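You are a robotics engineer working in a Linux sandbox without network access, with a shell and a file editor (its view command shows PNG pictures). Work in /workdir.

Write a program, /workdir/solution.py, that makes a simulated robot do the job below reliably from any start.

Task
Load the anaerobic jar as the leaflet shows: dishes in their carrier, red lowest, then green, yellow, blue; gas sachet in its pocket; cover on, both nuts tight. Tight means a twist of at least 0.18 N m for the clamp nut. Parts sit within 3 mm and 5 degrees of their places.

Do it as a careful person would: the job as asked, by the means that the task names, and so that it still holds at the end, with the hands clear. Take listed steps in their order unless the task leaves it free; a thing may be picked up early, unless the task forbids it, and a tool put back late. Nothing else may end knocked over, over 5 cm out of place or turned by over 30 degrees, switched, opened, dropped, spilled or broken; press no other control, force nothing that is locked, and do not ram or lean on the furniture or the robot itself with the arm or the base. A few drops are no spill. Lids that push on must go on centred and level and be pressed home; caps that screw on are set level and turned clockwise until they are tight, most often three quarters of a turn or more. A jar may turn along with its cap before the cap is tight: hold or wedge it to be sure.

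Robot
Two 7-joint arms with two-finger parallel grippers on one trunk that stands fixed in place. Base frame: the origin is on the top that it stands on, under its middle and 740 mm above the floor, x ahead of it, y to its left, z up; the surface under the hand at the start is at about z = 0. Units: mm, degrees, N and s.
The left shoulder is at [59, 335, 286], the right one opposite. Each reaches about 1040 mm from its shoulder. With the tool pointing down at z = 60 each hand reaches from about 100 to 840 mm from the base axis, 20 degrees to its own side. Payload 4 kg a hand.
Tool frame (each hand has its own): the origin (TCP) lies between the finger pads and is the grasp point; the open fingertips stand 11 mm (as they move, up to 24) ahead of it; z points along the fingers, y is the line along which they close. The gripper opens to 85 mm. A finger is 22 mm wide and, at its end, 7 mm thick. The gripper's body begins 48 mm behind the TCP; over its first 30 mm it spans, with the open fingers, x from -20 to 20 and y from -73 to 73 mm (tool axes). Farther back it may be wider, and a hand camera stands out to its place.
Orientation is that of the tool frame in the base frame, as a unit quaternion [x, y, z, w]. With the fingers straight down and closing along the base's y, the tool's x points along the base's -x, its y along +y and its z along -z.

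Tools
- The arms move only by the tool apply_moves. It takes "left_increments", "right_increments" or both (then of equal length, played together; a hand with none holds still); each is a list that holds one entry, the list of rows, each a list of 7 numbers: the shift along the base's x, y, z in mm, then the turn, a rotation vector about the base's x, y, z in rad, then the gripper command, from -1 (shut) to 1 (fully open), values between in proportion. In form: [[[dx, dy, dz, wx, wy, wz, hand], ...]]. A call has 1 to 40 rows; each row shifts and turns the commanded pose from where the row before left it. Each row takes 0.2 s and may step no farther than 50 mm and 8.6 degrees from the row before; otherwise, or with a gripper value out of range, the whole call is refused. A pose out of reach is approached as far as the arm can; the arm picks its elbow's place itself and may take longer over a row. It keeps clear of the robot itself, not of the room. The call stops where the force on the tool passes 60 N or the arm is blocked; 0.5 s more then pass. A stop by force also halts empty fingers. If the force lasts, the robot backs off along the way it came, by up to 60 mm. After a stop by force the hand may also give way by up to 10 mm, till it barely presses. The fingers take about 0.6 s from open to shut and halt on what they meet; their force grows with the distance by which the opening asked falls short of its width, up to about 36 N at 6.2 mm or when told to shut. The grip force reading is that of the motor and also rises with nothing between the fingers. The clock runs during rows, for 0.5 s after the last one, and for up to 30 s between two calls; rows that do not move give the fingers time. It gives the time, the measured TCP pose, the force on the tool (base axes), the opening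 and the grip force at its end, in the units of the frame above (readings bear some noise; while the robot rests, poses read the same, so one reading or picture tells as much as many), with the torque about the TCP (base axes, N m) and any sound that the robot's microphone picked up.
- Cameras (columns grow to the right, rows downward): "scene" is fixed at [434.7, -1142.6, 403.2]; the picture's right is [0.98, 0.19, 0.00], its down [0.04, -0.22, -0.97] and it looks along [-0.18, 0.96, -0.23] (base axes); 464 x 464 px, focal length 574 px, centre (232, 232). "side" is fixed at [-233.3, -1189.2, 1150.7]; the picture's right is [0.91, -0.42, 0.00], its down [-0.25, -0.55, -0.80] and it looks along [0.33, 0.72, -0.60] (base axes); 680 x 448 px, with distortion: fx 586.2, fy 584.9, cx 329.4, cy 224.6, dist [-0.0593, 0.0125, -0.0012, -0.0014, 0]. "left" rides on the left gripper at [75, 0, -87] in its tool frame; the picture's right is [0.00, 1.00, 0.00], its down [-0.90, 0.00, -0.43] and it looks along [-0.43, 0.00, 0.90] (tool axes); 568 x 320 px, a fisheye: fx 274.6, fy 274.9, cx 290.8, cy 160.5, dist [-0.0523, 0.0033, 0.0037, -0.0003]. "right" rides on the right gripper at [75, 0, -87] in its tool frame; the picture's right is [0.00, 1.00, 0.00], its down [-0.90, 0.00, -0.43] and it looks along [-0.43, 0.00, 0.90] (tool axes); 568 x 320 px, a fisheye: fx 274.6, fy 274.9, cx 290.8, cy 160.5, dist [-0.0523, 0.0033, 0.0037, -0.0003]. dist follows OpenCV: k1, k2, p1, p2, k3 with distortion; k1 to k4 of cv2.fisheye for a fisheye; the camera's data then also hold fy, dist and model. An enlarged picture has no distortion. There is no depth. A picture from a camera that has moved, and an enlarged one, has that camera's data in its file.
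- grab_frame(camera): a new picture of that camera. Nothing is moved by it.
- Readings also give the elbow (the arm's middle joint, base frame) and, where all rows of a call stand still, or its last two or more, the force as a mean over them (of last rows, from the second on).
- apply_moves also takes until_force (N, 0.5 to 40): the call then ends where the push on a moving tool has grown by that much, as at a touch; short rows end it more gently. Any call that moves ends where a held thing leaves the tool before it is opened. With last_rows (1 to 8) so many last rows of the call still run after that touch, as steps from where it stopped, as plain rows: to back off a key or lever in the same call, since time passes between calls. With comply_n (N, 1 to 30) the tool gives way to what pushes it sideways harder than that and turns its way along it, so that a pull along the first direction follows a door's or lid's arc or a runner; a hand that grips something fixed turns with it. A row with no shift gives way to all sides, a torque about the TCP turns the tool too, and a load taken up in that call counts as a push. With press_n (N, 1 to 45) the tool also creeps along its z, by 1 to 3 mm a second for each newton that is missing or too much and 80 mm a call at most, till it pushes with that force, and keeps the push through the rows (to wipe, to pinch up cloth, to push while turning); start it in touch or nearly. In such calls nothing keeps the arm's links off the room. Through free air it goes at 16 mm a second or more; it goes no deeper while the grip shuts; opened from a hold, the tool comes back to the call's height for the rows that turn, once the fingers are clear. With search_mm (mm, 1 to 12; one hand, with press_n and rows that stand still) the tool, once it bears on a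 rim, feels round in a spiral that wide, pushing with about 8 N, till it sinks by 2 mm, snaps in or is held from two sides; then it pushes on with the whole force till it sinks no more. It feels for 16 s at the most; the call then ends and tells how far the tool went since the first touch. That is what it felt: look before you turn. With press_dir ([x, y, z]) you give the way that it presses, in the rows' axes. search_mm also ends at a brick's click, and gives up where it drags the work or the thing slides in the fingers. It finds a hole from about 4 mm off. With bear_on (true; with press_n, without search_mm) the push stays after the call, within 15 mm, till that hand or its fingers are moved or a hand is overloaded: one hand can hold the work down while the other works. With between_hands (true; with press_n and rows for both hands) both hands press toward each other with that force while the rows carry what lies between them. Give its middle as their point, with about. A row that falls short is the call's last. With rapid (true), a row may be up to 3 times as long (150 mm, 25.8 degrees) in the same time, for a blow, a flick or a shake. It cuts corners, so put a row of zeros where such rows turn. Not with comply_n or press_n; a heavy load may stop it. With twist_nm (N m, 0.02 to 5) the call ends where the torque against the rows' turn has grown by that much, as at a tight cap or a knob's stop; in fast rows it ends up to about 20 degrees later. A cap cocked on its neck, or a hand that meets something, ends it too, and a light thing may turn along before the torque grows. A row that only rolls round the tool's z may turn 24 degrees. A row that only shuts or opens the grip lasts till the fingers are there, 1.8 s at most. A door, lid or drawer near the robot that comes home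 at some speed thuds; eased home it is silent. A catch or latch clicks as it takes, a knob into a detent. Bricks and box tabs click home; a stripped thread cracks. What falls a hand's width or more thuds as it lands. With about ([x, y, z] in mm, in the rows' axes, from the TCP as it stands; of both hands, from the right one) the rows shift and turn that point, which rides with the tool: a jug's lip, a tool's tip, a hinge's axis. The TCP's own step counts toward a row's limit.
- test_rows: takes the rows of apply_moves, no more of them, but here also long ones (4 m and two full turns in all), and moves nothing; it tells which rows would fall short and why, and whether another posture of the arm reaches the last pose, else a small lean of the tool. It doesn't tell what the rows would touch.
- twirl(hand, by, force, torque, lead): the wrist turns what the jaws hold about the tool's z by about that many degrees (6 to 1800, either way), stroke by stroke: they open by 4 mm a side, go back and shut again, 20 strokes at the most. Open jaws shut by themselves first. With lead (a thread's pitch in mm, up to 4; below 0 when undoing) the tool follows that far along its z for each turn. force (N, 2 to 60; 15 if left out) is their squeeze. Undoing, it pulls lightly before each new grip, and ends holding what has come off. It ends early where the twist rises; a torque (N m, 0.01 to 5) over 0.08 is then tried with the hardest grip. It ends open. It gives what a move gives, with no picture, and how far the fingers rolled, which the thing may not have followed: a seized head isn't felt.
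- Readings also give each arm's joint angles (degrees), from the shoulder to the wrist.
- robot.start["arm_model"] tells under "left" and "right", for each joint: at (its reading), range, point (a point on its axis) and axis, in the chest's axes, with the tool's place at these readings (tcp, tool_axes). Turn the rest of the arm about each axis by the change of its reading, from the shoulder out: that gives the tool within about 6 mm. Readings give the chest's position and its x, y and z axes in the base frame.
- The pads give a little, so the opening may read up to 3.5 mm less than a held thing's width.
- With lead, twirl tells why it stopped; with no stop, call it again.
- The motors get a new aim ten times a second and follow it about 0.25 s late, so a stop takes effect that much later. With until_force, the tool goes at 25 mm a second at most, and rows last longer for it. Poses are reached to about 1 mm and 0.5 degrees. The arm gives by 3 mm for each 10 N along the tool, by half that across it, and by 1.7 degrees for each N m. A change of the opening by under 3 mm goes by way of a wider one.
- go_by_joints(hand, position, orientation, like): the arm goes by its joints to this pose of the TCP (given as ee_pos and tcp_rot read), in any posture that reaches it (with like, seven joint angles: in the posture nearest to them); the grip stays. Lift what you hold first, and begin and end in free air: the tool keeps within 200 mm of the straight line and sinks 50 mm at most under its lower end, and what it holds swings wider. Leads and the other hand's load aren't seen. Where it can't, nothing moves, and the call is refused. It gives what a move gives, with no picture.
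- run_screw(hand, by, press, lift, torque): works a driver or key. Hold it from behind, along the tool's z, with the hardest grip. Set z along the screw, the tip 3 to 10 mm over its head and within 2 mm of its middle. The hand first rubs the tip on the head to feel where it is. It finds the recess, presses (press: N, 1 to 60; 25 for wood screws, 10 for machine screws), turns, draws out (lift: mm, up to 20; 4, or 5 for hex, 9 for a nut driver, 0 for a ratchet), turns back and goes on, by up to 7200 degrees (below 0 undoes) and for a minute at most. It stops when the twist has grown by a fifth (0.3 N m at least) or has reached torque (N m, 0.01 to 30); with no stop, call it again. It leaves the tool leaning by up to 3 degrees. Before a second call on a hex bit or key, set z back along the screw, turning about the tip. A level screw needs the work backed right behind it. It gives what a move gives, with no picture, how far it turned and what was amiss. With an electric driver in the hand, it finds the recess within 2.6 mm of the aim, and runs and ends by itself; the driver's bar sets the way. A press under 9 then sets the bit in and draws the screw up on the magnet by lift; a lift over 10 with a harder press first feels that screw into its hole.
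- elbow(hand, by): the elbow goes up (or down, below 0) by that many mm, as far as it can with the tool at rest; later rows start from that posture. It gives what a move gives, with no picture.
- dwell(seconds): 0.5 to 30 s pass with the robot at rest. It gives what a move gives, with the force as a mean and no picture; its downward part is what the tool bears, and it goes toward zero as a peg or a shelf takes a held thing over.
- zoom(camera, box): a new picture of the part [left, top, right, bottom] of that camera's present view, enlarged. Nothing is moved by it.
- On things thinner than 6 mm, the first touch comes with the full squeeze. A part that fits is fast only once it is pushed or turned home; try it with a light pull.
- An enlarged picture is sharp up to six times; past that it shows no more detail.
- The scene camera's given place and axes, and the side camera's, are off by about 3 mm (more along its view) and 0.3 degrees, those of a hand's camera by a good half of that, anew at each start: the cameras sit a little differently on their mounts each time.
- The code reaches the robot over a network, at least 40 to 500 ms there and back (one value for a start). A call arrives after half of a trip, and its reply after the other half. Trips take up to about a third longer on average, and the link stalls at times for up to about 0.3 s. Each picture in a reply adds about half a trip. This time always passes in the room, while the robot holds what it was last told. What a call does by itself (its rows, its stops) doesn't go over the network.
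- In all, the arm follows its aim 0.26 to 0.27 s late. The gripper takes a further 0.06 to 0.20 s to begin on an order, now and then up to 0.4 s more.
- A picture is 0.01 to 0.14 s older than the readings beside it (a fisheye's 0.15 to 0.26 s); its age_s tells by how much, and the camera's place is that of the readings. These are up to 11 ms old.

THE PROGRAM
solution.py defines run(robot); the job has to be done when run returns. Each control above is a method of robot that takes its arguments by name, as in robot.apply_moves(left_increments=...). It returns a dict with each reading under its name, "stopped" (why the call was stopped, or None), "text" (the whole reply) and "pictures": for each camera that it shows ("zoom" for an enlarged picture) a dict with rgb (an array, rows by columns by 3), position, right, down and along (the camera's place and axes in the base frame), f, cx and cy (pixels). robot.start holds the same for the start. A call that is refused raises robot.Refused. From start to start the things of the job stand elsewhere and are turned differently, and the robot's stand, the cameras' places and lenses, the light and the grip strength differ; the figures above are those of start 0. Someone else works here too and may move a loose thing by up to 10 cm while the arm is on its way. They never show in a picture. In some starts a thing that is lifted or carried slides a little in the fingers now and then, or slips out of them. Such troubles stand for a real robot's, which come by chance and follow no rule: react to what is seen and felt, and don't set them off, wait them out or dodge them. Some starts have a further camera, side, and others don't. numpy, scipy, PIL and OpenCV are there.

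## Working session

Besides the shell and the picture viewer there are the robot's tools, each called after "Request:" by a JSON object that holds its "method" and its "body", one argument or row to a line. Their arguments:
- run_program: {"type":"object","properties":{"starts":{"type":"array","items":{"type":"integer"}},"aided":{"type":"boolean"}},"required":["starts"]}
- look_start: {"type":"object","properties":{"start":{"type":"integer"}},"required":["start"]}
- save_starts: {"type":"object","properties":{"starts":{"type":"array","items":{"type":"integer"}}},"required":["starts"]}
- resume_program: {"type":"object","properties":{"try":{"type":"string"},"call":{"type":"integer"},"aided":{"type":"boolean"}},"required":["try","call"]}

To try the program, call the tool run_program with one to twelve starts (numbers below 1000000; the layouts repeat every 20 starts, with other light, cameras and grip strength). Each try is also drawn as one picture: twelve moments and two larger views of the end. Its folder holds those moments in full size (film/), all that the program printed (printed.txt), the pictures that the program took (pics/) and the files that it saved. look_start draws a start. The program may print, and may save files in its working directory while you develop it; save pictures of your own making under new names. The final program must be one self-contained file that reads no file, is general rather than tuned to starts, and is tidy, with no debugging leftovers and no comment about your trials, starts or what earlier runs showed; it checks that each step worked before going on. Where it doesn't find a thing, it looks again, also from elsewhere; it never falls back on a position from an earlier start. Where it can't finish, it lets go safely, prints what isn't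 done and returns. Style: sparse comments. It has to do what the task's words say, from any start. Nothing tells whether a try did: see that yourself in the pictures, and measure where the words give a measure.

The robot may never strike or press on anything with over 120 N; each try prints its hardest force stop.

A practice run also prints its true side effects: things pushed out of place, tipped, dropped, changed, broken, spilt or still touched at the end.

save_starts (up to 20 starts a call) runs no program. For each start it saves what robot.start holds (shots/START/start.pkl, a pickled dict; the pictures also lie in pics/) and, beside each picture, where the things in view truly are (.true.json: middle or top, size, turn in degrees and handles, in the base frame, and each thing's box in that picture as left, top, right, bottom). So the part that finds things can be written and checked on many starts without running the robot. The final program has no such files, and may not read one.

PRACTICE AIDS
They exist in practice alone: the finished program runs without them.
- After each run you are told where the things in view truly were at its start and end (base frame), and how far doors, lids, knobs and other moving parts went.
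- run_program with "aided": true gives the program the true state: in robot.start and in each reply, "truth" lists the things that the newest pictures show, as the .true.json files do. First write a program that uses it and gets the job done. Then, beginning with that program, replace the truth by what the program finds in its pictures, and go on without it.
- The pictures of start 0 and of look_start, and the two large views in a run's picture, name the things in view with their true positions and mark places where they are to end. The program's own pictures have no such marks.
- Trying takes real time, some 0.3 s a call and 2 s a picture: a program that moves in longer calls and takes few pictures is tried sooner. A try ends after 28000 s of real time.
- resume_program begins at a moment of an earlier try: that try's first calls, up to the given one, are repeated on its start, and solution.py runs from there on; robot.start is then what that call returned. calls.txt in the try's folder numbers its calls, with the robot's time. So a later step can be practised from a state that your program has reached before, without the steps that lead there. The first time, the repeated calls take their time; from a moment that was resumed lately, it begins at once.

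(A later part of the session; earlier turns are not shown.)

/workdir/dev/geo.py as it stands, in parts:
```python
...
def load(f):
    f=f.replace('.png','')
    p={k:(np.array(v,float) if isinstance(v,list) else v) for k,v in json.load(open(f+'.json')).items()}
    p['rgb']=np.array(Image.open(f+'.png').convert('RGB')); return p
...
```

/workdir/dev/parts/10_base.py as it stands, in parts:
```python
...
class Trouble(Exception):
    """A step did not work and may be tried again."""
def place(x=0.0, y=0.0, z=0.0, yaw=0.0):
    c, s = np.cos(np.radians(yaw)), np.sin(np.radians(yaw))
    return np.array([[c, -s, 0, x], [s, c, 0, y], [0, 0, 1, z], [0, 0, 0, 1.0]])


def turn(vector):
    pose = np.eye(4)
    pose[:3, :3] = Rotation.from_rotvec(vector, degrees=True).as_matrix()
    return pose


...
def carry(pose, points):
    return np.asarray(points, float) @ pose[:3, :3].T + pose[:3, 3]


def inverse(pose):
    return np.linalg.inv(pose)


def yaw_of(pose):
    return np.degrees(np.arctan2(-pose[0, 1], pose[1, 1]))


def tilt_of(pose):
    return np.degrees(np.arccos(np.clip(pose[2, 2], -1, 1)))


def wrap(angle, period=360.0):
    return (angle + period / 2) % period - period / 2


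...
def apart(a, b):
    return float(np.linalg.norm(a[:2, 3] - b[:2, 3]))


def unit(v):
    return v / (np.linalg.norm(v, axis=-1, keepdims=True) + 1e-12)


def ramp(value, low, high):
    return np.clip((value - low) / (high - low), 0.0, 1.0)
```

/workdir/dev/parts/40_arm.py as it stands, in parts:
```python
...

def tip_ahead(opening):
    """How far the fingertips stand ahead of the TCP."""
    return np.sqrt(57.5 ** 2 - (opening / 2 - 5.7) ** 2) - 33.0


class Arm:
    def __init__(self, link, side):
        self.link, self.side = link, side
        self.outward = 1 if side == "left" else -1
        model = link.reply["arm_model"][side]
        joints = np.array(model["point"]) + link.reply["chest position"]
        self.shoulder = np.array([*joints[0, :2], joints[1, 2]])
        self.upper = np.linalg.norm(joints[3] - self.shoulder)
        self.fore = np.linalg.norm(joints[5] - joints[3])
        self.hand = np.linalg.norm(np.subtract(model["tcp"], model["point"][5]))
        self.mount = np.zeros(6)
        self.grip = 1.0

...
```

View /workdir/pics/m.png

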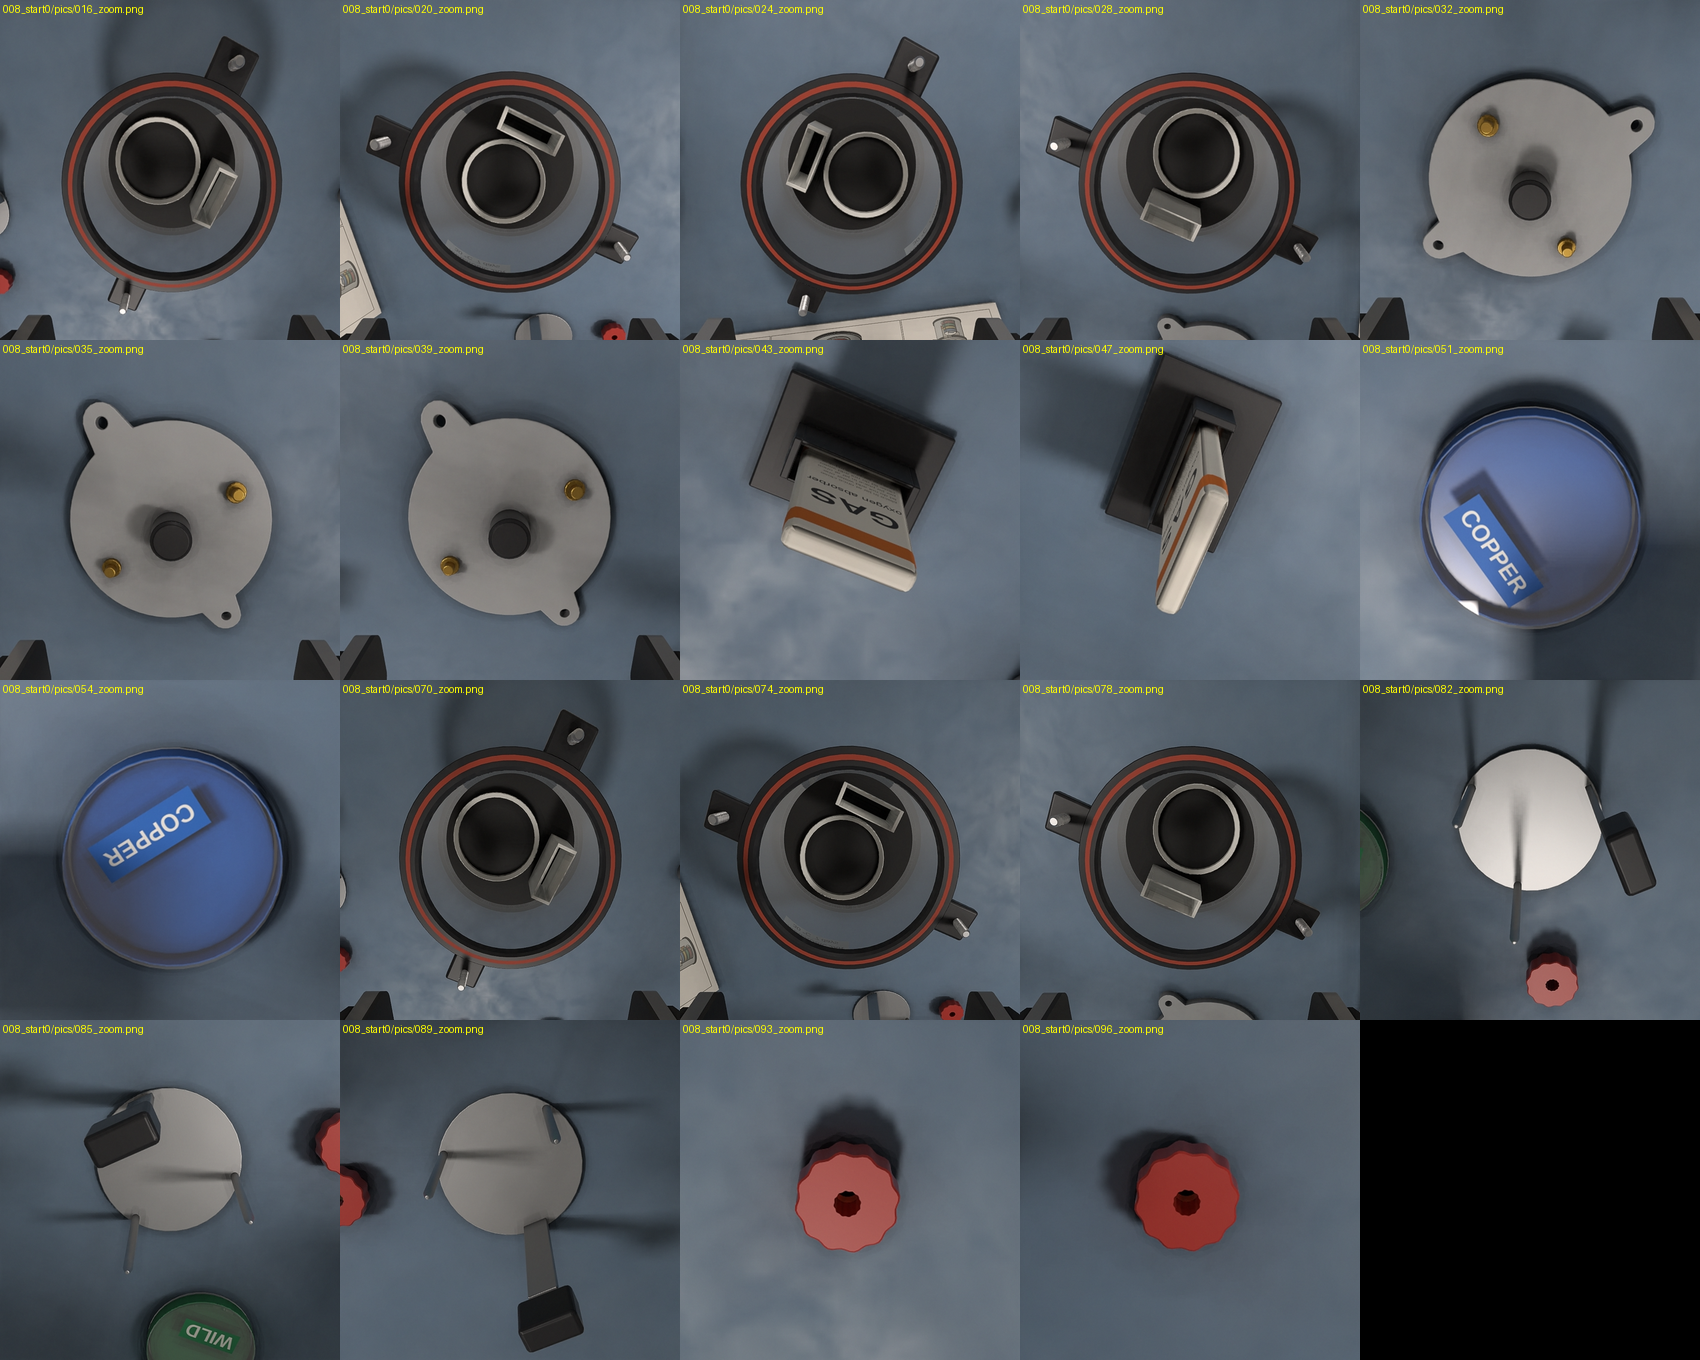

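```bash
cd /workdir/dev; cat > parts/20_view.py <<'E'
# ---------------------------------------------------------------- pictures and edge fitting

CAMERA_AT = np.array([75.0, 0.0, -87.0])
ANY, LIGHTER, DARKER = np.zeros(3), np.ones(3) / 3, -np.ones(3) / 3
REDDER = np.array([0.7, -0.4, -0.3])


def tip_ahead(opening):
    """How far the fingertips stand ahead of the TCP."""
    return np.sqrt(57.5 ** 2 - (opening / 2 - 5.7) ** 2) - 33.0


def hand_boxes(opening):
    """The hand as boxes (low corner, high corner) in the tool frame, the fingers' six first."""
    half, tip = opening / 2, tip_ahead(opening)
    finger = [((-11, half, tip - 38), (11, half + 7, tip)),
              ((-11, half + 7, tip - 42), (11, half + 14, tip - 8)),
              ((-20, min(half, 15), -85), (20, half + 31, tip - 38))]
    mirrored = [((low[0], -high[1], low[2]), (high[0], -low[1], high[2])) for low, high in finger]
    return [*finger, *mirrored,
            ((-20, -70, -90), (20, 70, -62)), ((66, -17, -114), (102, 17, -78)), ((38, -10, -126), (70, 10, -100)),
            ((-54, -18, -118), (-22, 18, -79)), ((-38, -38, -140), (38, 38, -97)), ((30, -46, -163), (80, 46, -138)),
            ((-45, -45, -350), (45, 45, -140))]


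def box_points(low, high, spacing):
    axes = [np.linspace(a, b, int(np.ceil((b - a) / spacing)) + 1) for a, b in zip(low, high)]
    return np.stack(np.meshgrid(*axes, indexing="ij"), -1).reshape(-1, 3)


def shift(change):
    """The small motion (x, y, z, and a rotation vector) as a pose."""
    pose = turn(change[3:])
    pose[:3, 3] = change[:3]
    return pose


class View:
    """A picture from a hand's camera; mount is that camera's offset from its given place."""

    def __init__(self, picture, mount, tool_pose, opening):
        self.rgb = np.asarray(picture["rgb"], np.float32)
        self.mount, self.tool = mount, tool_pose
        self.given = place(*picture["position"])
        self.given[:3, :3] = np.column_stack([picture[k] for k in ("right", "down", "along")])
        self.focal = np.array([picture["f"], picture.get("fy", picture["f"])])
        self.centre = np.array([picture["cx"], picture["cy"]])
        self.fisheye = np.array(picture["dist"]) if picture.get("model") == "fisheye" else None
        self.clear = np.ones(self.rgb.shape[:2], np.uint8)
        if self.fisheye is not None:
            self.clear[:] = 0
            cv2.circle(self.clear, (self.rgb.shape[1] // 2, self.rgb.shape[0] // 2), self.rgb.shape[1] // 2 - 8, 1, -1)
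        for low, high in hand_boxes(opening)[:6]:
            self.hide(carry(tool_pose, box_points(np.subtract(low, 1.5), np.add(high, 1.5), 12)))

    @property
    def camera(self):
        return self.given @ shift(self.mount)

    def hide(self, points):
        pixels = np.clip(self.project(points), -5000, 5000).astype(np.int32)
        cv2.fillConvexPoly(self.clear, cv2.convexHull(pixels), 0)

    def project(self, points, mount=None):
        camera = self.camera if mount is None else self.given @ shift(mount)
        local = (points - camera[:3, 3]) @ camera[:3, :3]
        if self.fisheye is None:
            scale = 1 / np.maximum(local[..., 2], 1.0)
        else:
            off = np.hypot(local[..., 0], local[..., 1]) + 1e-9
            angle = np.arctan2(off, local[..., 2])
            scale = angle * np.polyval([*self.fisheye[::-1], 1], np.minimum(angle, 1.5) ** 2) / off
        return self.centre + self.focal * local[..., :2] * scale[..., None]

    def sample(self, pixels, image=None):
        image = self.rgb if image is None else image
        flat = pixels.reshape(-1, 2).astype(np.float32)
        padded = np.zeros((-(-len(flat) // 1024) * 1024, 2), np.float32)
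        padded[:len(flat)] = flat
        values = cv2.remap(image, padded.reshape(-1, 1024, 2), None, cv2.INTER_LINEAR)
        return values.reshape(len(padded), -1)[:len(flat)].reshape(pixels.shape[:-1] + image.shape[2:])

    def sees(self, pixels):
        return self.sample(pixels, self.clear) > 0


def arc(radius, z, centre=(0, 0), start=0.0, end=360.0, spacing=3.0):
    """Edge points as rows of position, outward normal and tangent."""
    count = max(4, int(radius * np.radians(end - start) / spacing))
    angle = np.radians(start + (np.arange(count) + 0.5) * (end - start) / count)
    c, s, zero = np.cos(angle), np.sin(angle), np.zeros(count)
    return np.column_stack([centre[0] + radius * c, centre[1] + radius * s, zero + z, c, s, zero, -s, c, zero])


def line(start, end, normal, spacing=2.0):
    start, end = np.array(start, float), np.array(end, float)
    count = max(2, int(np.linalg.norm(end - start) / spacing))
    points = start + (np.arange(count)[:, None] + 0.5) / count * (end - start)
    return np.column_stack([points, np.tile([*unit(np.array(normal, float)), *unit(end - start)], (count, 1))])


def rectangle(x0, x1, y0, y1, z, inset=1.0, spacing=2.0):
    return np.vstack([line((x0 + inset, y0, z), (x1 - inset, y0, z), (0, -1, 0), spacing),
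                      line((x0 + inset, y1, z), (x1 - inset, y1, z), (0, 1, 0), spacing),
                      line((x0, y0 + inset, z), (x0, y1 - inset, z), (-1, 0, 0), spacing),
                      line((x1, y0 + inset, z), (x1, y1 - inset, z), (1, 0, 0), spacing)])


def facing(edges, eye):
    return np.sum((eye - edges[:, :3]) * edges[:, 3:6], axis=1) > 0


def far_side(edges, eye):
    return edges[~facing(edges, eye)]


def near_side(edges, eye):
    return edges[facing(edges, eye)]


def outline(top, foot_z, eye):
    """The silhouette of an upright prism, given its top edge."""
    edges = top.copy()
    edges[facing(top, eye), 2] = foot_z
    return edges


def flanks(centre, radius, low, high, eye):
    """The two silhouette lines of an upright cylinder."""
    way = eye[:2] - centre
    half = np.arccos(min(1.0, radius / (np.linalg.norm(way) + 1e-9)))
    lines = []
    for angle in np.arctan2(way[1], way[0]) + np.array([half, -half]):
        normal = np.array([np.cos(angle), np.sin(angle)])
        foot = centre + radius * normal
        lines.append(line((*foot, low), (*foot, high), (*normal, 0), 3.0))
    return np.vstack(lines)


def half_turned(edges):
    return np.vstack([edges, edges * np.tile([-1, -1, 1], 3)])


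def marked(*groups):
    """Joins (edges, colour step going outward) pairs into one table."""
    return np.vstack([np.column_stack([edges, np.tile(step, (len(edges), 1))]) for edges, step in groups])


def drawn(view, shape, pose):
    """The shape's edges that the view can show: table, pixels, pixel normals and pixels per mm."""
    edges = shape(carry(inverse(pose), view.camera[:3, 3]))
    pixels, outer, ahead = (view.project(carry(pose, edges[:, :3] + step))
                            for step in (0, 0.2 * edges[:, 3:6], 0.2 * edges[:, 6:9]))
    normals = unit((ahead - pixels)[:, ::-1] * [1, -1])
    normals *= np.sign(np.sum(normals * (outer - pixels), axis=1))[:, None]
    scale = view.focal[0] / np.linalg.norm(carry(pose, edges[:, :3]) - view.camera[:3, 3], axis=1)
    keep = view.sees(pixels + 3 * normals) & view.sees(pixels - 3 * normals)
    return edges[keep], pixels[keep], normals[keep], scale[keep]


def contrast(inner, outer, expected):
    """The colour step across an edge against the local brightness, counted only the expected way."""
    step = (outer - inner) / ((inner + outer).mean(-1, keepdims=True) / 2 + 25)
    return np.where(expected.any(-1), np.sum(step * expected, -1), np.linalg.norm(step, axis=-1) / np.sqrt(3))


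def trace(view, shape, pose, within):
    """Looks across each edge, within so many mm, for where the picture has it."""
    edges, pixels, normals, scale = drawn(view, shape, pose)
    if len(edges) < 8:
        raise Trouble("too little of the part is in view")
    span = np.maximum(within * scale, 2.0)
    along = np.linspace(-1, 1, 41)
    probes = pixels[:, None] + (span[:, None] * along)[..., None] * normals[:, None]
    gap = np.maximum(1.0, span / 16)[:, None, None] * normals[:, None]
    image = cv2.GaussianBlur(view.rgb, (0, 0), 0.8)
    inner, outer = view.sample(probes - gap, image), view.sample(probes + gap, image)
    level = (inner + outer).mean((1, 2), keepdims=True) / 2 + 25
    step, expected = (outer - inner) / level, edges[:, None, 9:]
    response = np.where(expected.any(-1), np.sum(step * expected, -1), np.linalg.norm(step, axis=-1) / np.sqrt(3))
    peaks = response * (response >= ndimage.maximum_filter1d(response, 3, axis=1))
    best = 1 + np.argmax((np.sqrt(np.maximum(peaks, 0)) * (1 - 0.6 * along ** 2))[:, 1:-1], axis=1)
    before, here, after = (response[np.arange(len(best)), best + k] for k in (-1, 0, 1))
    fine = np.clip((before - after) / (2 * np.minimum(before - 2 * here + after, -1e-9)), -0.5, 0.5)
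    found = pixels + ((along[best] + fine / 20) * span)[:, None] * normals
    return edges[:, :3], found, normals / scale[:, None], ramp(here, 0.012, 0.06) * (here >= np.maximum(before, after))


FLAT, LEVEL, FREE = (0, 1, 5), (0, 1, 2, 5), (0, 1, 2, 3, 4, 5)


def fit(views, shape, pose, free=FLAT, ranges=(3.0, 1.5, 0.8, 0.6), mounts=False, stiffness=0.02):
    """Moves the pose (and the camera's mount, if asked) onto the pictures' edges.

    Returns the pose and the share of the shape's edges that were found in their place.
    """
    free = list(free)
    for within in ranges:
        traces = [trace(view, shape, pose, within) for view in views]

        def moved(values):
            change = np.zeros(6)
            change[free] = values[:len(free)]
            return pose @ shift(change)

        def misses(values):
            mount, trial = values[len(free):] if mounts else None, moved(values)
            return np.concatenate([np.sum((view.project(carry(trial, points), mount) - found) * normals, axis=1)
                                   for view, (points, found, normals, _) in zip(views, traces)])

        strength = np.concatenate([entry[3] for entry in traces])
        values = np.r_[np.zeros(len(free)), views[0].mount if mounts else []]
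        prior = np.r_[np.full(len(free), stiffness), [0.3, 0.3, 0.3, 3, 3, 3] if mounts else []]
        slopes = np.column_stack([(misses(values + 0.01 * step) - misses(values)) / 0.01 for step in np.eye(len(values))])
        for width in within * np.array([1.0, 0.5, 0.3, 0.25, 0.25]):
            miss = misses(values)
            weighted = slopes.T * (strength / (1 + (miss / width) ** 2) ** 2)
            values = values - np.linalg.solve(weighted @ slopes + np.diag(prior ** 2), weighted @ miss + prior ** 2 * values)
        share = float(np.mean(strength * (np.abs(misses(values)) < 0.45)))
        pose = moved(values)
        if mounts:
            views[0].mount[:] = values[len(free):]
    return pose, share


def search(view, shape, pose, radius, yaws=(0.0,), step=2.0):
    """The best few places for the shape within a radius of the pose, the best first."""
    offsets = box_points((-radius, -radius, 0), (radius, radius, 0), step)
    offsets = offsets[np.linalg.norm(offsets, axis=1) <= radius + 0.1]
    per_mm = view.focal[0] / np.linalg.norm(pose[:3, 3] - view.camera[:3, 3])
    image = cv2.GaussianBlur(view.rgb, (0, 0), max(0.7, 0.3 * step * per_mm))
    found = []
    for yaw in yaws:
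        trial = pose @ place(yaw=yaw)
        edges, _, normals, scale = drawn(view, shape, trial)
        if len(edges) < 8:
            continue
        some = slice(None, None, len(edges) // 160 + 1)
        edges, gap = edges[some], (normals * np.maximum(0.6 * step * scale, 1.0)[:, None])[some]
        pixels = view.project(carry(trial, edges[:, :3]) + offsets[:, None])
        response = contrast(view.sample(pixels - gap, image), view.sample(pixels + gap, image), edges[:, 9:])
        scores = np.mean(np.tanh(response / 0.12) * view.sees(pixels - gap) * view.sees(pixels + gap), axis=1)
        found += [(scores[k], place(*offsets[k]) @ trial) for k in np.argsort(-scores)[:12]]
    best = []
    for _, trial in sorted(found, key=lambda entry: -entry[0]):
        if all(apart(trial, other) > 1.6 * step or abs(wrap(yaw_of(trial) - yaw_of(other))) > 12 for other in best):
            best.append(trial)
    return best[:3]


E
python3 - <<'E'
s=open('parts/40_arm.py').read()
a=s.index('def tip_ahead'); b=s.index('class Arm')
open('parts/40_arm.py','w').write(s[:a]+s[b:])
E
cat > dv.py <<'E'
import json,glob,os,sys,pickle
from PIL import Image, ImageDraw
_here=os.path.dirname(os.path.abspath(__file__))
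for _f in sorted(glob.glob(_here+'/parts/*.py')): exec(compile(open(_f).read(),_f,'exec'))
np.set_printoptions(suppress=True,linewidth=200,precision=2)
TRUTH={int(k):v for k,v in json.load(open(_here+'/truth.json')).items()}
def loadview(f,mount=None,opening=85.0):
    f=f.replace('.png','')
    p=json.load(open(f+'.json')); p['rgb']=np.array(Image.open(f+'.png').convert('RGB'))
    cam=place(*p['position']); cam[:3,:3]=np.column_stack([p[k] for k in ('right','down','along')])
    rel=place(75,0,-87); rel[:3,:3]=np.column_stack([[0,1,0],[-0.9024,0,-0.4309],[-0.4309,0,0.9024]])
    v=View(p,np.zeros(6) if mount is None else mount,cam@inverse(rel),opening); v.name=f; return v
def overlay(view,shape,pose,up=1,col=(0,255,0)):
    im=Image.fromarray(view.rgb.astype(np.uint8)); im=im.resize((im.size[0]*up,im.size[1]*up),Image.BICUBIC); d=ImageDraw.Draw(im)
    e,px,n,s=drawn(view,shape,pose)
    for u in (px+0.5)*up-0.5: d.rectangle([u[0],u[1],u[0]+1,u[1]+1],fill=col)
    return im
def grid(ims,out,cols=3,size=None):
    if size: ims=[i.resize((size,int(size*i.size[1]/i.size[0])),Image.LANCZOS) for i in ims]
    w=max(i.size[0] for i in ims); h=max(i.size[1] for i in ims)
    M=Image.new('RGB',(w*cols,h*((len(ims)+cols-1)//cols)))
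    for k,i in enumerate(ims): M.paste(i,(k%cols*w,k//cols*h))
    M.save(out)
def show(p): return np.r_[p[:3,3],yaw_of(p),tilt_of(p)]
def ortho(view,pose,z,x0,x1,y0,y1,res,ticks=10):
    U,V=np.meshgrid(np.arange(x0,x1,res),np.arange(y1,y0,-res))
    im=Image.fromarray(view.sample(view.project(carry(pose,np.stack([U,V,np.full_like(U,z)],-1)))).clip(0,255).astype(np.uint8))
    d=ImageDraw.Draw(im)
    if ticks:
        for x in np.arange(np.ceil(x0/ticks)*ticks,x1,ticks):
            d.text(((x-x0)/res,0),str(int(x)),fill=(255,255,0))
            for y in np.arange(np.ceil(y0/ticks)*ticks,y1,ticks): d.rectangle([(x-x0)/res,(y1-y)/res,(x-x0)/res+1,(y1-y)/res+1],fill=(0,255,0))
        for y in np.arange(np.ceil(y0/ticks)*ticks,y1,ticks): d.text((0,(y1-y)/res),str(int(y)),fill=(255,255,0))
    return im
def geofit(views,make,g0,pose,free=FLAT,ranges=(2,1,0.7,0.5),mounts=()):
    # make(g) -> shape; fits the geometry dict too
    keys=list(g0); g=dict(g0); free=list(free)
    for w in ranges:
        data=[]
        for v in views:
            eye=carry(inverse(pose),v.camera[:3,3]); E=make(g)(eye)
            tagged=np.column_stack([E,np.arange(len(E))])
            pts,found,n,st=trace(v,lambda e:E,pose,w)
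            idx=[int(np.argmin(np.abs(E[:,:3]-p).sum(1))) for p in pts]
            D=[]
            for k in keys:
                for eps in (1e-4,-1e-4):
                    E2=make({**g,k:g[k]+eps})(eye)
                    if len(E2)==len(E): break
                D.append((E2[idx,:3]-E[idx,:3])/eps)
            data.append((v,pts,np.array(D).reshape(len(keys),len(pts),3),found,n,st))
        def res(x):
            c=np.zeros(6); c[free]=x[:len(free)]; P=pose@shift(c); dg=x[len(free):len(free)+len(keys)]; out=[]
            ms=x[len(free)+len(keys):].reshape(-1,6)
            for v,pts,D,found,n,st in data:
                m=next((ms[i] for i,mm in enumerate(mounts) if mm is v.mount),None)
                out.append(np.sum((v.project(carry(P,pts+np.tensordot(dg,D,1)),m)-found)*n,1)*np.sqrt(st))
            return np.concatenate(out+[0.02*dg,(ms*[.1,.1,.1,1,1,1]).ravel()])
        x0=np.r_[np.zeros(len(free)+len(keys)),np.ravel(mounts)]
        r=least_squares(res,x0,loss='cauchy',f_scale=w/5)
        c=np.zeros(6); c[free]=r.x[:len(free)]; pose=pose@shift(c)
        for i,k in enumerate(keys): g[k]+=r.x[len(free)+i]
        for i,m in enumerate(mounts): m[:]=r.x[len(free)+len(keys):].reshape(-1,6)[i]
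    print('pose',show(pose),'mad',np.median(np.abs(r.fun)).round(3),{k:round(float(v),2) for k,v in g.items()},*mounts)
    return pose,g
E
cat > g1.py <<'E'
from dv import *
mR,mL=np.zeros(6),np.zeros(6)
R=[loadview(f'../runs/008_start0/pics/{k:03d}_zoom',mR) for k in (16,20,24,28)]
L=[loadview(f'../runs/008_start0/pics/{k:03d}_zoom',mL) for k in (70,74,78)]
R4=[loadview(f'../runs/004_start0/pics/{k:03d}_zoom',mR) for k in (2,5,8,10)]
def ring(g): return lambda e: marked((arc(g['ri'],g['z']),REDDER),(arc(g['ro'],g['z']),-REDDER))
J=place(371,59,0,155)
J,g=geofit(R+L+R4,ring,dict(ri=65.1,ro=68.1,z=114),J,(0,1),(3,2,1,.7,.5),[mR,mL])
for v in R+L+R4: print(show(fit([v],ring(g),J,(0,1,2))[0]))
def full(g):
    def s(e):
        lug=half_turned(np.vstack([line((74,g['lw'],g['lz']),(g['ll']-2,g['lw'],g['lz']),(0,1,0)),line((74,-g['lw'],g['lz']),(g['ll']-2,-g['lw'],g['lz']),(0,-1,0)),line((g['ll'],2-g['lw'],g['lz']),(g['ll'],g['lw']-2,g['lz']),(1,0,0))]))
        return marked((arc(g['ri'],g['z']),REDDER),(arc(g['ro'],g['z']),-REDDER),(outline(lug,g['lb'],e),LIGHTER),
          (far_side(arc(g['si'],g['sz'],(0,g['sy'])),e*[-1,-1,1]+[0,2*g['sy'],0]),LIGHTER),(far_side(arc(g['so'],g['sz'],(0,g['sy'])),e),DARKER),
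          (far_side(rectangle(-g['px'],g['px'],g['p0'],g['p1'],g['pz']),e),DARKER),
          (far_side(arc(g['fr'],g['fz']),e),LIGHTER))
    return s
J,g=geofit(R+L+R4,full,dict(g,lw=11.1,ll=93.7,lz=112,lb=105,si=35.1,so=39.1,sz=14,sy=-15,px=24.3,p0=30,p1=46.2,pz=60,fr=72,fz=113),J,FLAT,(2,1,.7,.5),[mR,mL])
pickle.dump((mR,mL),open('m0.pkl','wb'))
grid([ortho(R[0],J,g['z'],-100,100,-40,40,.2),ortho(R[1],J,138,-100,100,-20,20,.2),ortho(R[1],J,g['pz'],-50,50,15,55,.1),ortho(R[1],J,g['sz'],-50,50,-25,15,.1)],'../pics/m.png',1)
E
python3 g1.py
```

```text
pose [371.46  59.01   0.   155.     0.  ] mad 0.091 {'ri': 65.36, 'ro': 68.28, 'z': 119.47} [ 1.37  0.9  -5.94  0.14 -0.17 -0.15] [-11.99   3.35  -4.41  -0.14   5.71 -11.35]
[371.61  59.03  -0.15 155.     0.  ]
[371.6   58.87   0.19 155.     0.  ]
[371.53  59.09   0.06 155.     0.  ]
[371.46  58.87  -0.06 155.     0.  ]
[371.37  59.06  -0.04 155.     0.  ]
[371.34  59.     0.12 155.     0.  ]
[371.38  59.08  -0.16 155.     0.  ]
[371.51  59.04   0.04 155.     0.  ]
[371.66  59.77   0.23 155.     0.  ]
[371.32  58.91  -0.57 155.     0.  ]
[371.51  58.63  -0.15 155.     0.  ]
pose [371.47  59.03   0.   155.59   0.  ] mad 0.077 {'ri': 65.24, 'ro': 68.16, 'z': 119.19, 'lw': 11.9, 'll': 93.84, 'lz': 112.0, 'lb': 109.95, 'si': 35.03, 'so': 39.75, 'sz': 14.02, 'sy': -14.31, 'px': 24.96, 'p0': 30.63, 'p1': 47.76, 'pz': 60.88, 'fr': 73.02, 'fz': 112.96} [ 0.44  0.65 -5.28  0.13  0.03 -0.09] [-12.08   3.43  -3.72  -0.08   5.75 -11.39]
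```

View /workdir/pics/m.png

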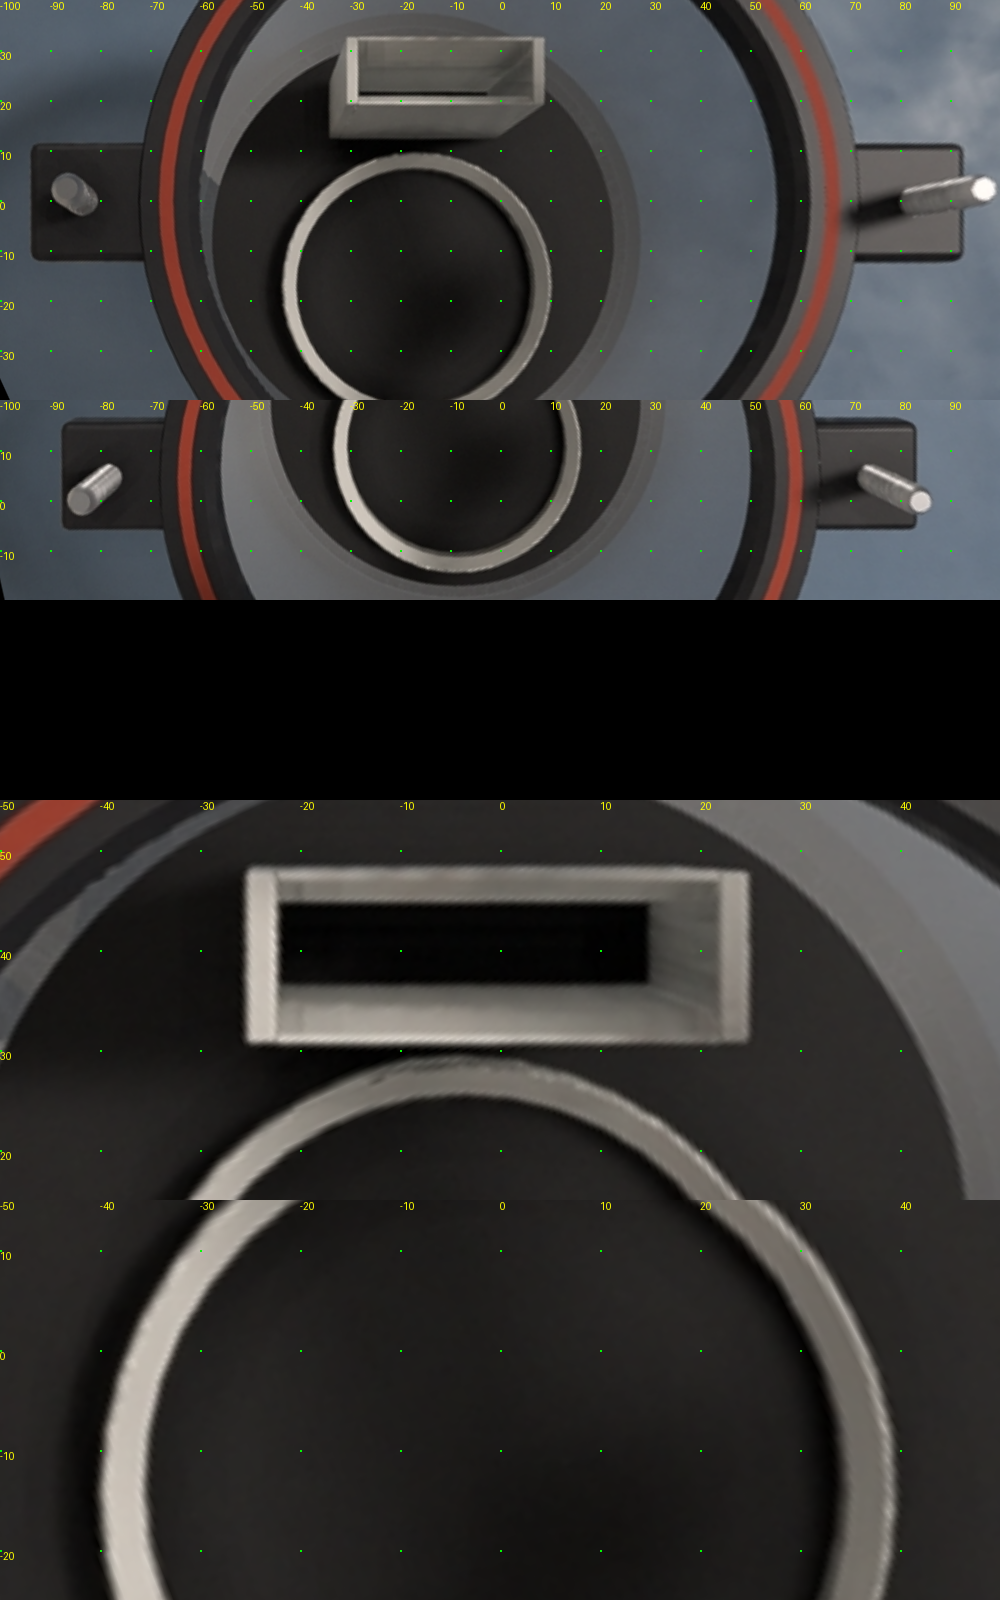

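```bash
cd /workdir/dev; python3 - <<'E'
s=open('dv.py').read()
a=s.index("            return np.concatenate(out+[0.02*dg"); b=s.index("        c=np.zeros(6); c[free]=r.x")
s=s[:a]+'''            return np.concatenate(out)
        x0=np.r_[np.zeros(len(free)+len(keys)),np.ravel(mounts)]
        prior=np.r_[np.full(len(free)+len(keys),0.05),np.tile([.3,.3,.3,3,3,3],len(mounts))]
        Jm=np.column_stack([(res(x0+0.01*e)-res(x0))/0.01 for e in np.eye(len(x0))]); x=x0
        for wd in w*np.array([1,.7,.5,.3,.25,.25,.25]):
            m=res(x); Wt=Jm.T/(1+(m/wd)**2)**2
            x=x-np.linalg.solve(Wt@Jm+np.diag(prior**2),Wt@m+prior**2*x)
        class r: pass
        r.x=x; r.fun=res(x)
'''+s[b:]
open('dv.py','w').write(s)
E
cat > g1.py <<'E'
from dv import *
mR,mL=np.zeros(6),np.zeros(6)
R=[loadview(f'../runs/008_start0/pics/{k:03d}_zoom',mR) for k in (16,20,24,28)]
L=[loadview(f'../runs/008_start0/pics/{k:03d}_zoom',mL) for k in (70,74,78)]
R4=[loadview(f'../runs/004_start0/pics/{k:03d}_zoom',mR) for k in (2,5,8,10)]
def ring(g): return lambda e: marked((arc(g['ri'],g['z']),REDDER),(arc(g['ro'],g['z']),-REDDER))
J=place(371.4,59,0,155.5)
J,g=geofit(R+L+R4,ring,dict(ri=65.1,ro=68.1,z=114),J,(0,1),(3,2,1,.7,.5),[mR,mL])
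for v in R+L+R4: print(show(fit([v],ring(g),J,(0,1,2))[0]))
def full(g):
    def s(e):
        lug=half_turned(np.vstack([line((74,g['lw'],g['lz']),(g['ll']-2,g['lw'],g['lz']),(0,1,0)),line((74,-g['lw'],g['lz']),(g['ll']-2,-g['lw'],g['lz']),(0,-1,0)),line((g['ll'],2-g['lw'],g['lz']),(g['ll'],g['lw']-2,g['lz']),(1,0,0))]))
        studs=np.vstack([flanks(np.array([sx*g['sx'],0]),g['sr'],125,137,e) for sx in (1,-1)])
        tops=far_side(half_turned(arc(g['tr'],g['tz'],(g['sx'],0),spacing=0.8)),e)
        return marked((arc(g['ri'],g['z']),REDDER),(arc(g['ro'],g['z']),-REDDER),(outline(lug,g['lb'],e),LIGHTER),
          (near_side(arc(g['si'],g['sz2'],(0,g['sy']))*[1,1,1,-1,-1,1,1,1,1],e),DARKER),(far_side(arc(g['so'],g['sz'],(0,g['sy'])),e),DARKER),
          (far_side(rectangle(-g['px'],g['px'],g['p0'],g['p1'],g['pz']),e),DARKER),(studs,ANY),(tops,ANY),
          (far_side(arc(g['fr'],g['fz']),e),LIGHTER))
    return s
J,g=geofit(R+L+R4,full,dict(g,lw=11.9,ll=93.8,lz=113,lb=106,si=35.1,so=39.5,sz=13,sz2=6,sy=-14.3,px=24.9,p0=30.6,p1=47.6,pz=60,fr=72,fz=113,sx=83,sr=3,tr=2.6,tz=138),J,FLAT,(2,1.5,1,.7,.5),[mR,mL])
pickle.dump((mR,mL),open('m0.pkl','wb'))
def side(view,pose,y,x0,x1,z0,z1,res,t=5):
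    return ortho(view,pose@place(0,y)@turn([90,0,0]),0,x0,x1,z0,z1,res,t)
grid([side(R4[2],J,0,60,110,95,145,.1),side(R4[2],J,0,-110,-60,95,145,.1),ortho(R[0],J,g['sz'],-45,-20,-25,0,.05,5),ortho(R4[0],J,g['pz'],-30,30,15,55,.12,5)],'../pics/m.png',2)
E
python3 g1.py
```

```text
pose [371.53  59.04   0.   155.5    0.  ] mad 0.092 {'ri': 64.66, 'ro': 67.54, 'z': 117.18} [ 0.92 -0.49 -1.31  0.16 -0.09 -0.05] [ 0.85  1.11 -0.5  -0.05  0.07  0.02]
[371.59  59.05  -0.3  155.5    0.  ]
[371.64  58.9    0.1  155.5    0.  ]
[371.55  59.11  -0.04 155.5    0.  ]
[371.45  58.86  -0.19 155.5    0.  ]
[371.51  59.04  -0.02 155.5    0.  ]
[371.3   59.24   0.21 155.5    0.  ]
[371.47  59.1   -0.1  155.5    0.  ]
[371.65  59.14   0.57 155.5    0.  ]
[371.81  59.81   0.42 155.5    0.  ]
[371.38  58.99  -0.28 155.5    0.  ]
[371.57  58.59   0.13 155.5    0.  ]
pose [371.49  59.08   0.   155.56   0.  ] mad 0.106 {'ri': 64.69, 'ro': 67.57, 'z': 117.94, 'lw': 11.77, 'll': 93.5, 'lz': 115.62, 'lb': 109.87, 'si': 35.16, 'so': 39.31, 'sz': 13.88, 'sz2': 8.76, 'sy': -14.17, 'px': 24.92, 'p0': 30.41, 'p1': 47.46, 'pz': 59.51, 'fr': 71.81, 'fz': 117.17, 'sx': 82.62, 'sr': 2.98, 'tr': 2.02, 'tz': 138.03} [ 0.42  0.04 -2.1   0.21  0.04 -0.11] [ 0.37  1.63 -1.24 -0.01  0.18  0.02]
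```

View /workdir/pics/m.png

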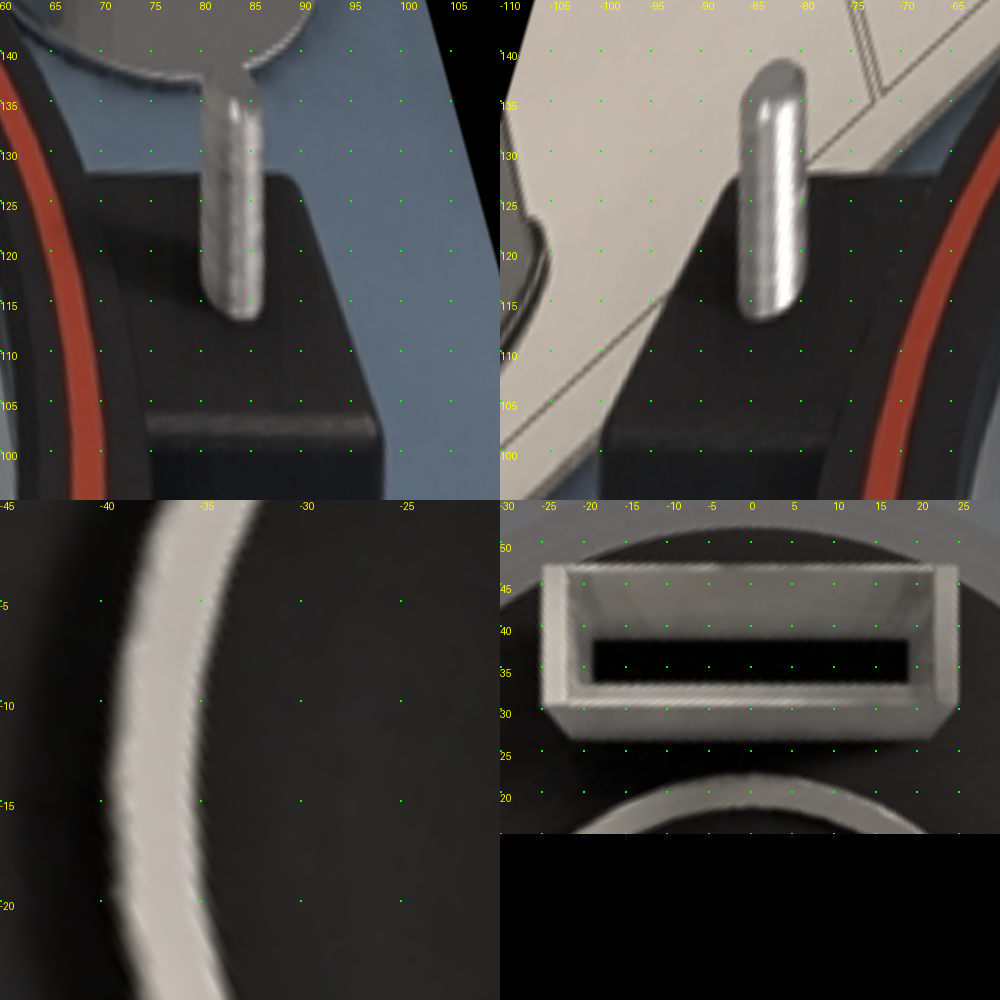

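```bash
cd /workdir/dev; cat > g2.py <<'E'
from dv import *
mR,mL=pickle.load(open('m0.pkl','rb'))
V=lambda r,m,*ks:[loadview(f'../runs/{r}_start0/pics/{k:03d}_zoom',m) for k in ks]
R=V('008',mR,16,20,24,28); L=V('008',mL,70,74,78); R4=V('004',mR,2,5,8,10)
def full(g):
    def s(e):
        lug=half_turned(np.vstack([line((74,g['lw'],g['lz']),(92,g['lw'],g['lz']),(0,1,0)),line((74,-g['lw'],g['lz']),(92,-g['lw'],g['lz']),(0,-1,0)),line((94,-10,g['lz']),(94,10,g['lz']),(1,0,0))]))
        studs=np.vstack([flanks(np.array([sx*g['sx'],0]),3,122,136,e) for sx in (1,-1)])
        return marked((arc(g['ri'],g['z']),REDDER),(arc(g['ro'],g['z']),-REDDER),(outline(lug,g['lb'],e),LIGHTER),
          (far_side(arc(g['so'],g['sz'],(0,g['sy'])),e),DARKER),
          (far_side(rectangle(-g['px'],g['px'],g['p0'],g['p1'],g['pz']),e),DARKER),(studs,ANY),
          (far_side(arc(72,g['fz']),e),LIGHTER),(near_side(arc(g['br'],0),e),LIGHTER))
    return s
J,g=geofit(R+L+R4,full,dict(ri=65,ro=68,z=117,lw=11.9,lz=115,lb=109,so=39.5,sz=13,sy=-14.2,px=25,p0=30.5,p1=47.5,pz=59,fz=116,sx=83,br=66),place(371.5,59.1,0,155.55),FLAT,(2,1.5,1,.7,.5,.5),[mR,mL])
pickle.dump((mR,mL),open('m0.pkl','wb'))
C=V('008',mR,32,35,39)+V('004',mR,13,15)
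def cover(g):
    def s(e):
        rim=half_turned(arc(72,g['z'],start=14,end=166)); ears=half_turned(arc(g['er'],g['z'],(g['hx'],0),-75,75,1.5))
        holes=half_turned(arc(g['hr'],g['z2'],(g['hx'],0),spacing=1))
        return marked((far_side(np.vstack([rim,ears]),e),ANY),(near_side(holes,e),LIGHTER),(far_side(arc(g['kr'],g['kz'],spacing=1.5),e),LIGHTER),(near_side(arc(g['kb'],g['z'],spacing=1.5),e),LIGHTER),
           (far_side(half_turned(arc(g['vr'],g['vz'],(0,g['vy']),spacing=1)),e),np.array([-.5,0,.5])))
    return s
Cp,gc=geofit(C,cover,dict(z=9,er=12,hx=83,hr=3.6,z2=9,kr=12,kz=35,kb=12,vr=6.5,vz=15,vy=52),place(389,-190,0,-58),FLAT,(3,2,1,.7,.5))
K=V('008',mL,82,85,89)+V('004',mL,22,25)
def carrier(g):
    def s(e):
        rods=np.vstack([flanks(np.array([sx*g['rx'],g['ry']]),g['rr'],10,62,e) for sx in (1,-1)])
        return marked((far_side(arc(34,g['z'],start=110,end=430),e),ANY),(rods,ANY),(far_side(rectangle(-g['bx'],g['bx'],g['b0'],g['b1'],99.4,2),e),LIGHTER),
             (near_side(rectangle(-g['bx'],g['bx'],g['b0'],g['b1'],g['bz'],2),e),LIGHTER))
    return s
Kp,gk=geofit(K,carrier,dict(z=2,rx=26,ry=-16.5,rr=1.6,bx=11,b0=30,b1=41,bz=80),place(330.6,259.2,0,-156),FLAT,(3,2,1,.7,.5))
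D=V('008',mR,51,54)
def side(view,pose,y,x0,x1,z0,z1,res,t=5):
    return ortho(view,pose@place(0,y)@turn([90,0,0]),0,x0,x1,z0,z1,res,t)
Dp=place(129,10,0,-147); S=V('008',mR,43,47)+V('004',mR,19); Sp=place(197,-218,0,-112); N=V('008',mL,93,96)
grid([ortho(C[0],Cp,gc['z'],60,100,-20,20,.1,5),ortho(K[0],Kp,2,-40,40,-40,40,.2),side(K[2],Kp,30,-55,55,-5,105,.275,10),ortho(K[1],Kp,100,-20,20,15,55,.1,5),
 ortho(D[0],Dp,15,-34,34,-34,34,.17),ortho(D[1],Dp,15,-34,34,-34,34,.17),ortho(S[2],Sp,100,-25,25,-25,25,.125,5),side(S[0],Sp,4,-55,55,-5,105,.275,10),
 ortho(S[2],Sp,30,-40,40,-40,40,.2),ortho(N[0],place(140,117,0,98),17,-20,20,-20,20,.1,5),side(C[4],Cp@place(yaw=-32),0,-25,25,-5,45,.125),side(K[4],Kp@place(yaw=90),0,-55,55,-5,105,.275,10)],'../pics/m.png',4)
E
python3 g2.py
```

```text
pose [371.5   59.08   0.   155.57   0.  ] mad 0.101 {'ri': 64.86, 'ro': 67.75, 'z': 118.47, 'lw': 11.89, 'lz': 115.52, 'lb': 110.45, 'so': 39.41, 'sz': 14.27, 'sy': -14.17, 'px': 24.94, 'p0': 30.48, 'p1': 47.6, 'pz': 59.88, 'fz': 117.71, 'sx': 82.89, 'br': 67.01} [ 0.41  0.31 -3.21  0.19  0.05 -0.11] [ 0.36  1.75 -2.33 -0.06  0.18  0.02]
pose [ 389.52 -189.58    0.    -58.01    0.  ] mad 0.106 {'z': 9.36, 'er': 11.8, 'hx': 83.14, 'hr': 3.63, 'z2': 8.79, 'kr': 14.14, 'kz': 33.04, 'kb': 13.88, 'vr': 6.68, 'vz': 14.28, 'vy': 51.94}
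pose [ 330.88  258.5     0.   -156.1     0.  ] mad 0.094 {'z': 2.54, 'rx': 26.0, 'ry': -17.79, 'rr': 1.91, 'bx': 10.38, 'b0': 29.71, 'b1': 40.26, 'bz': 79.69}
```

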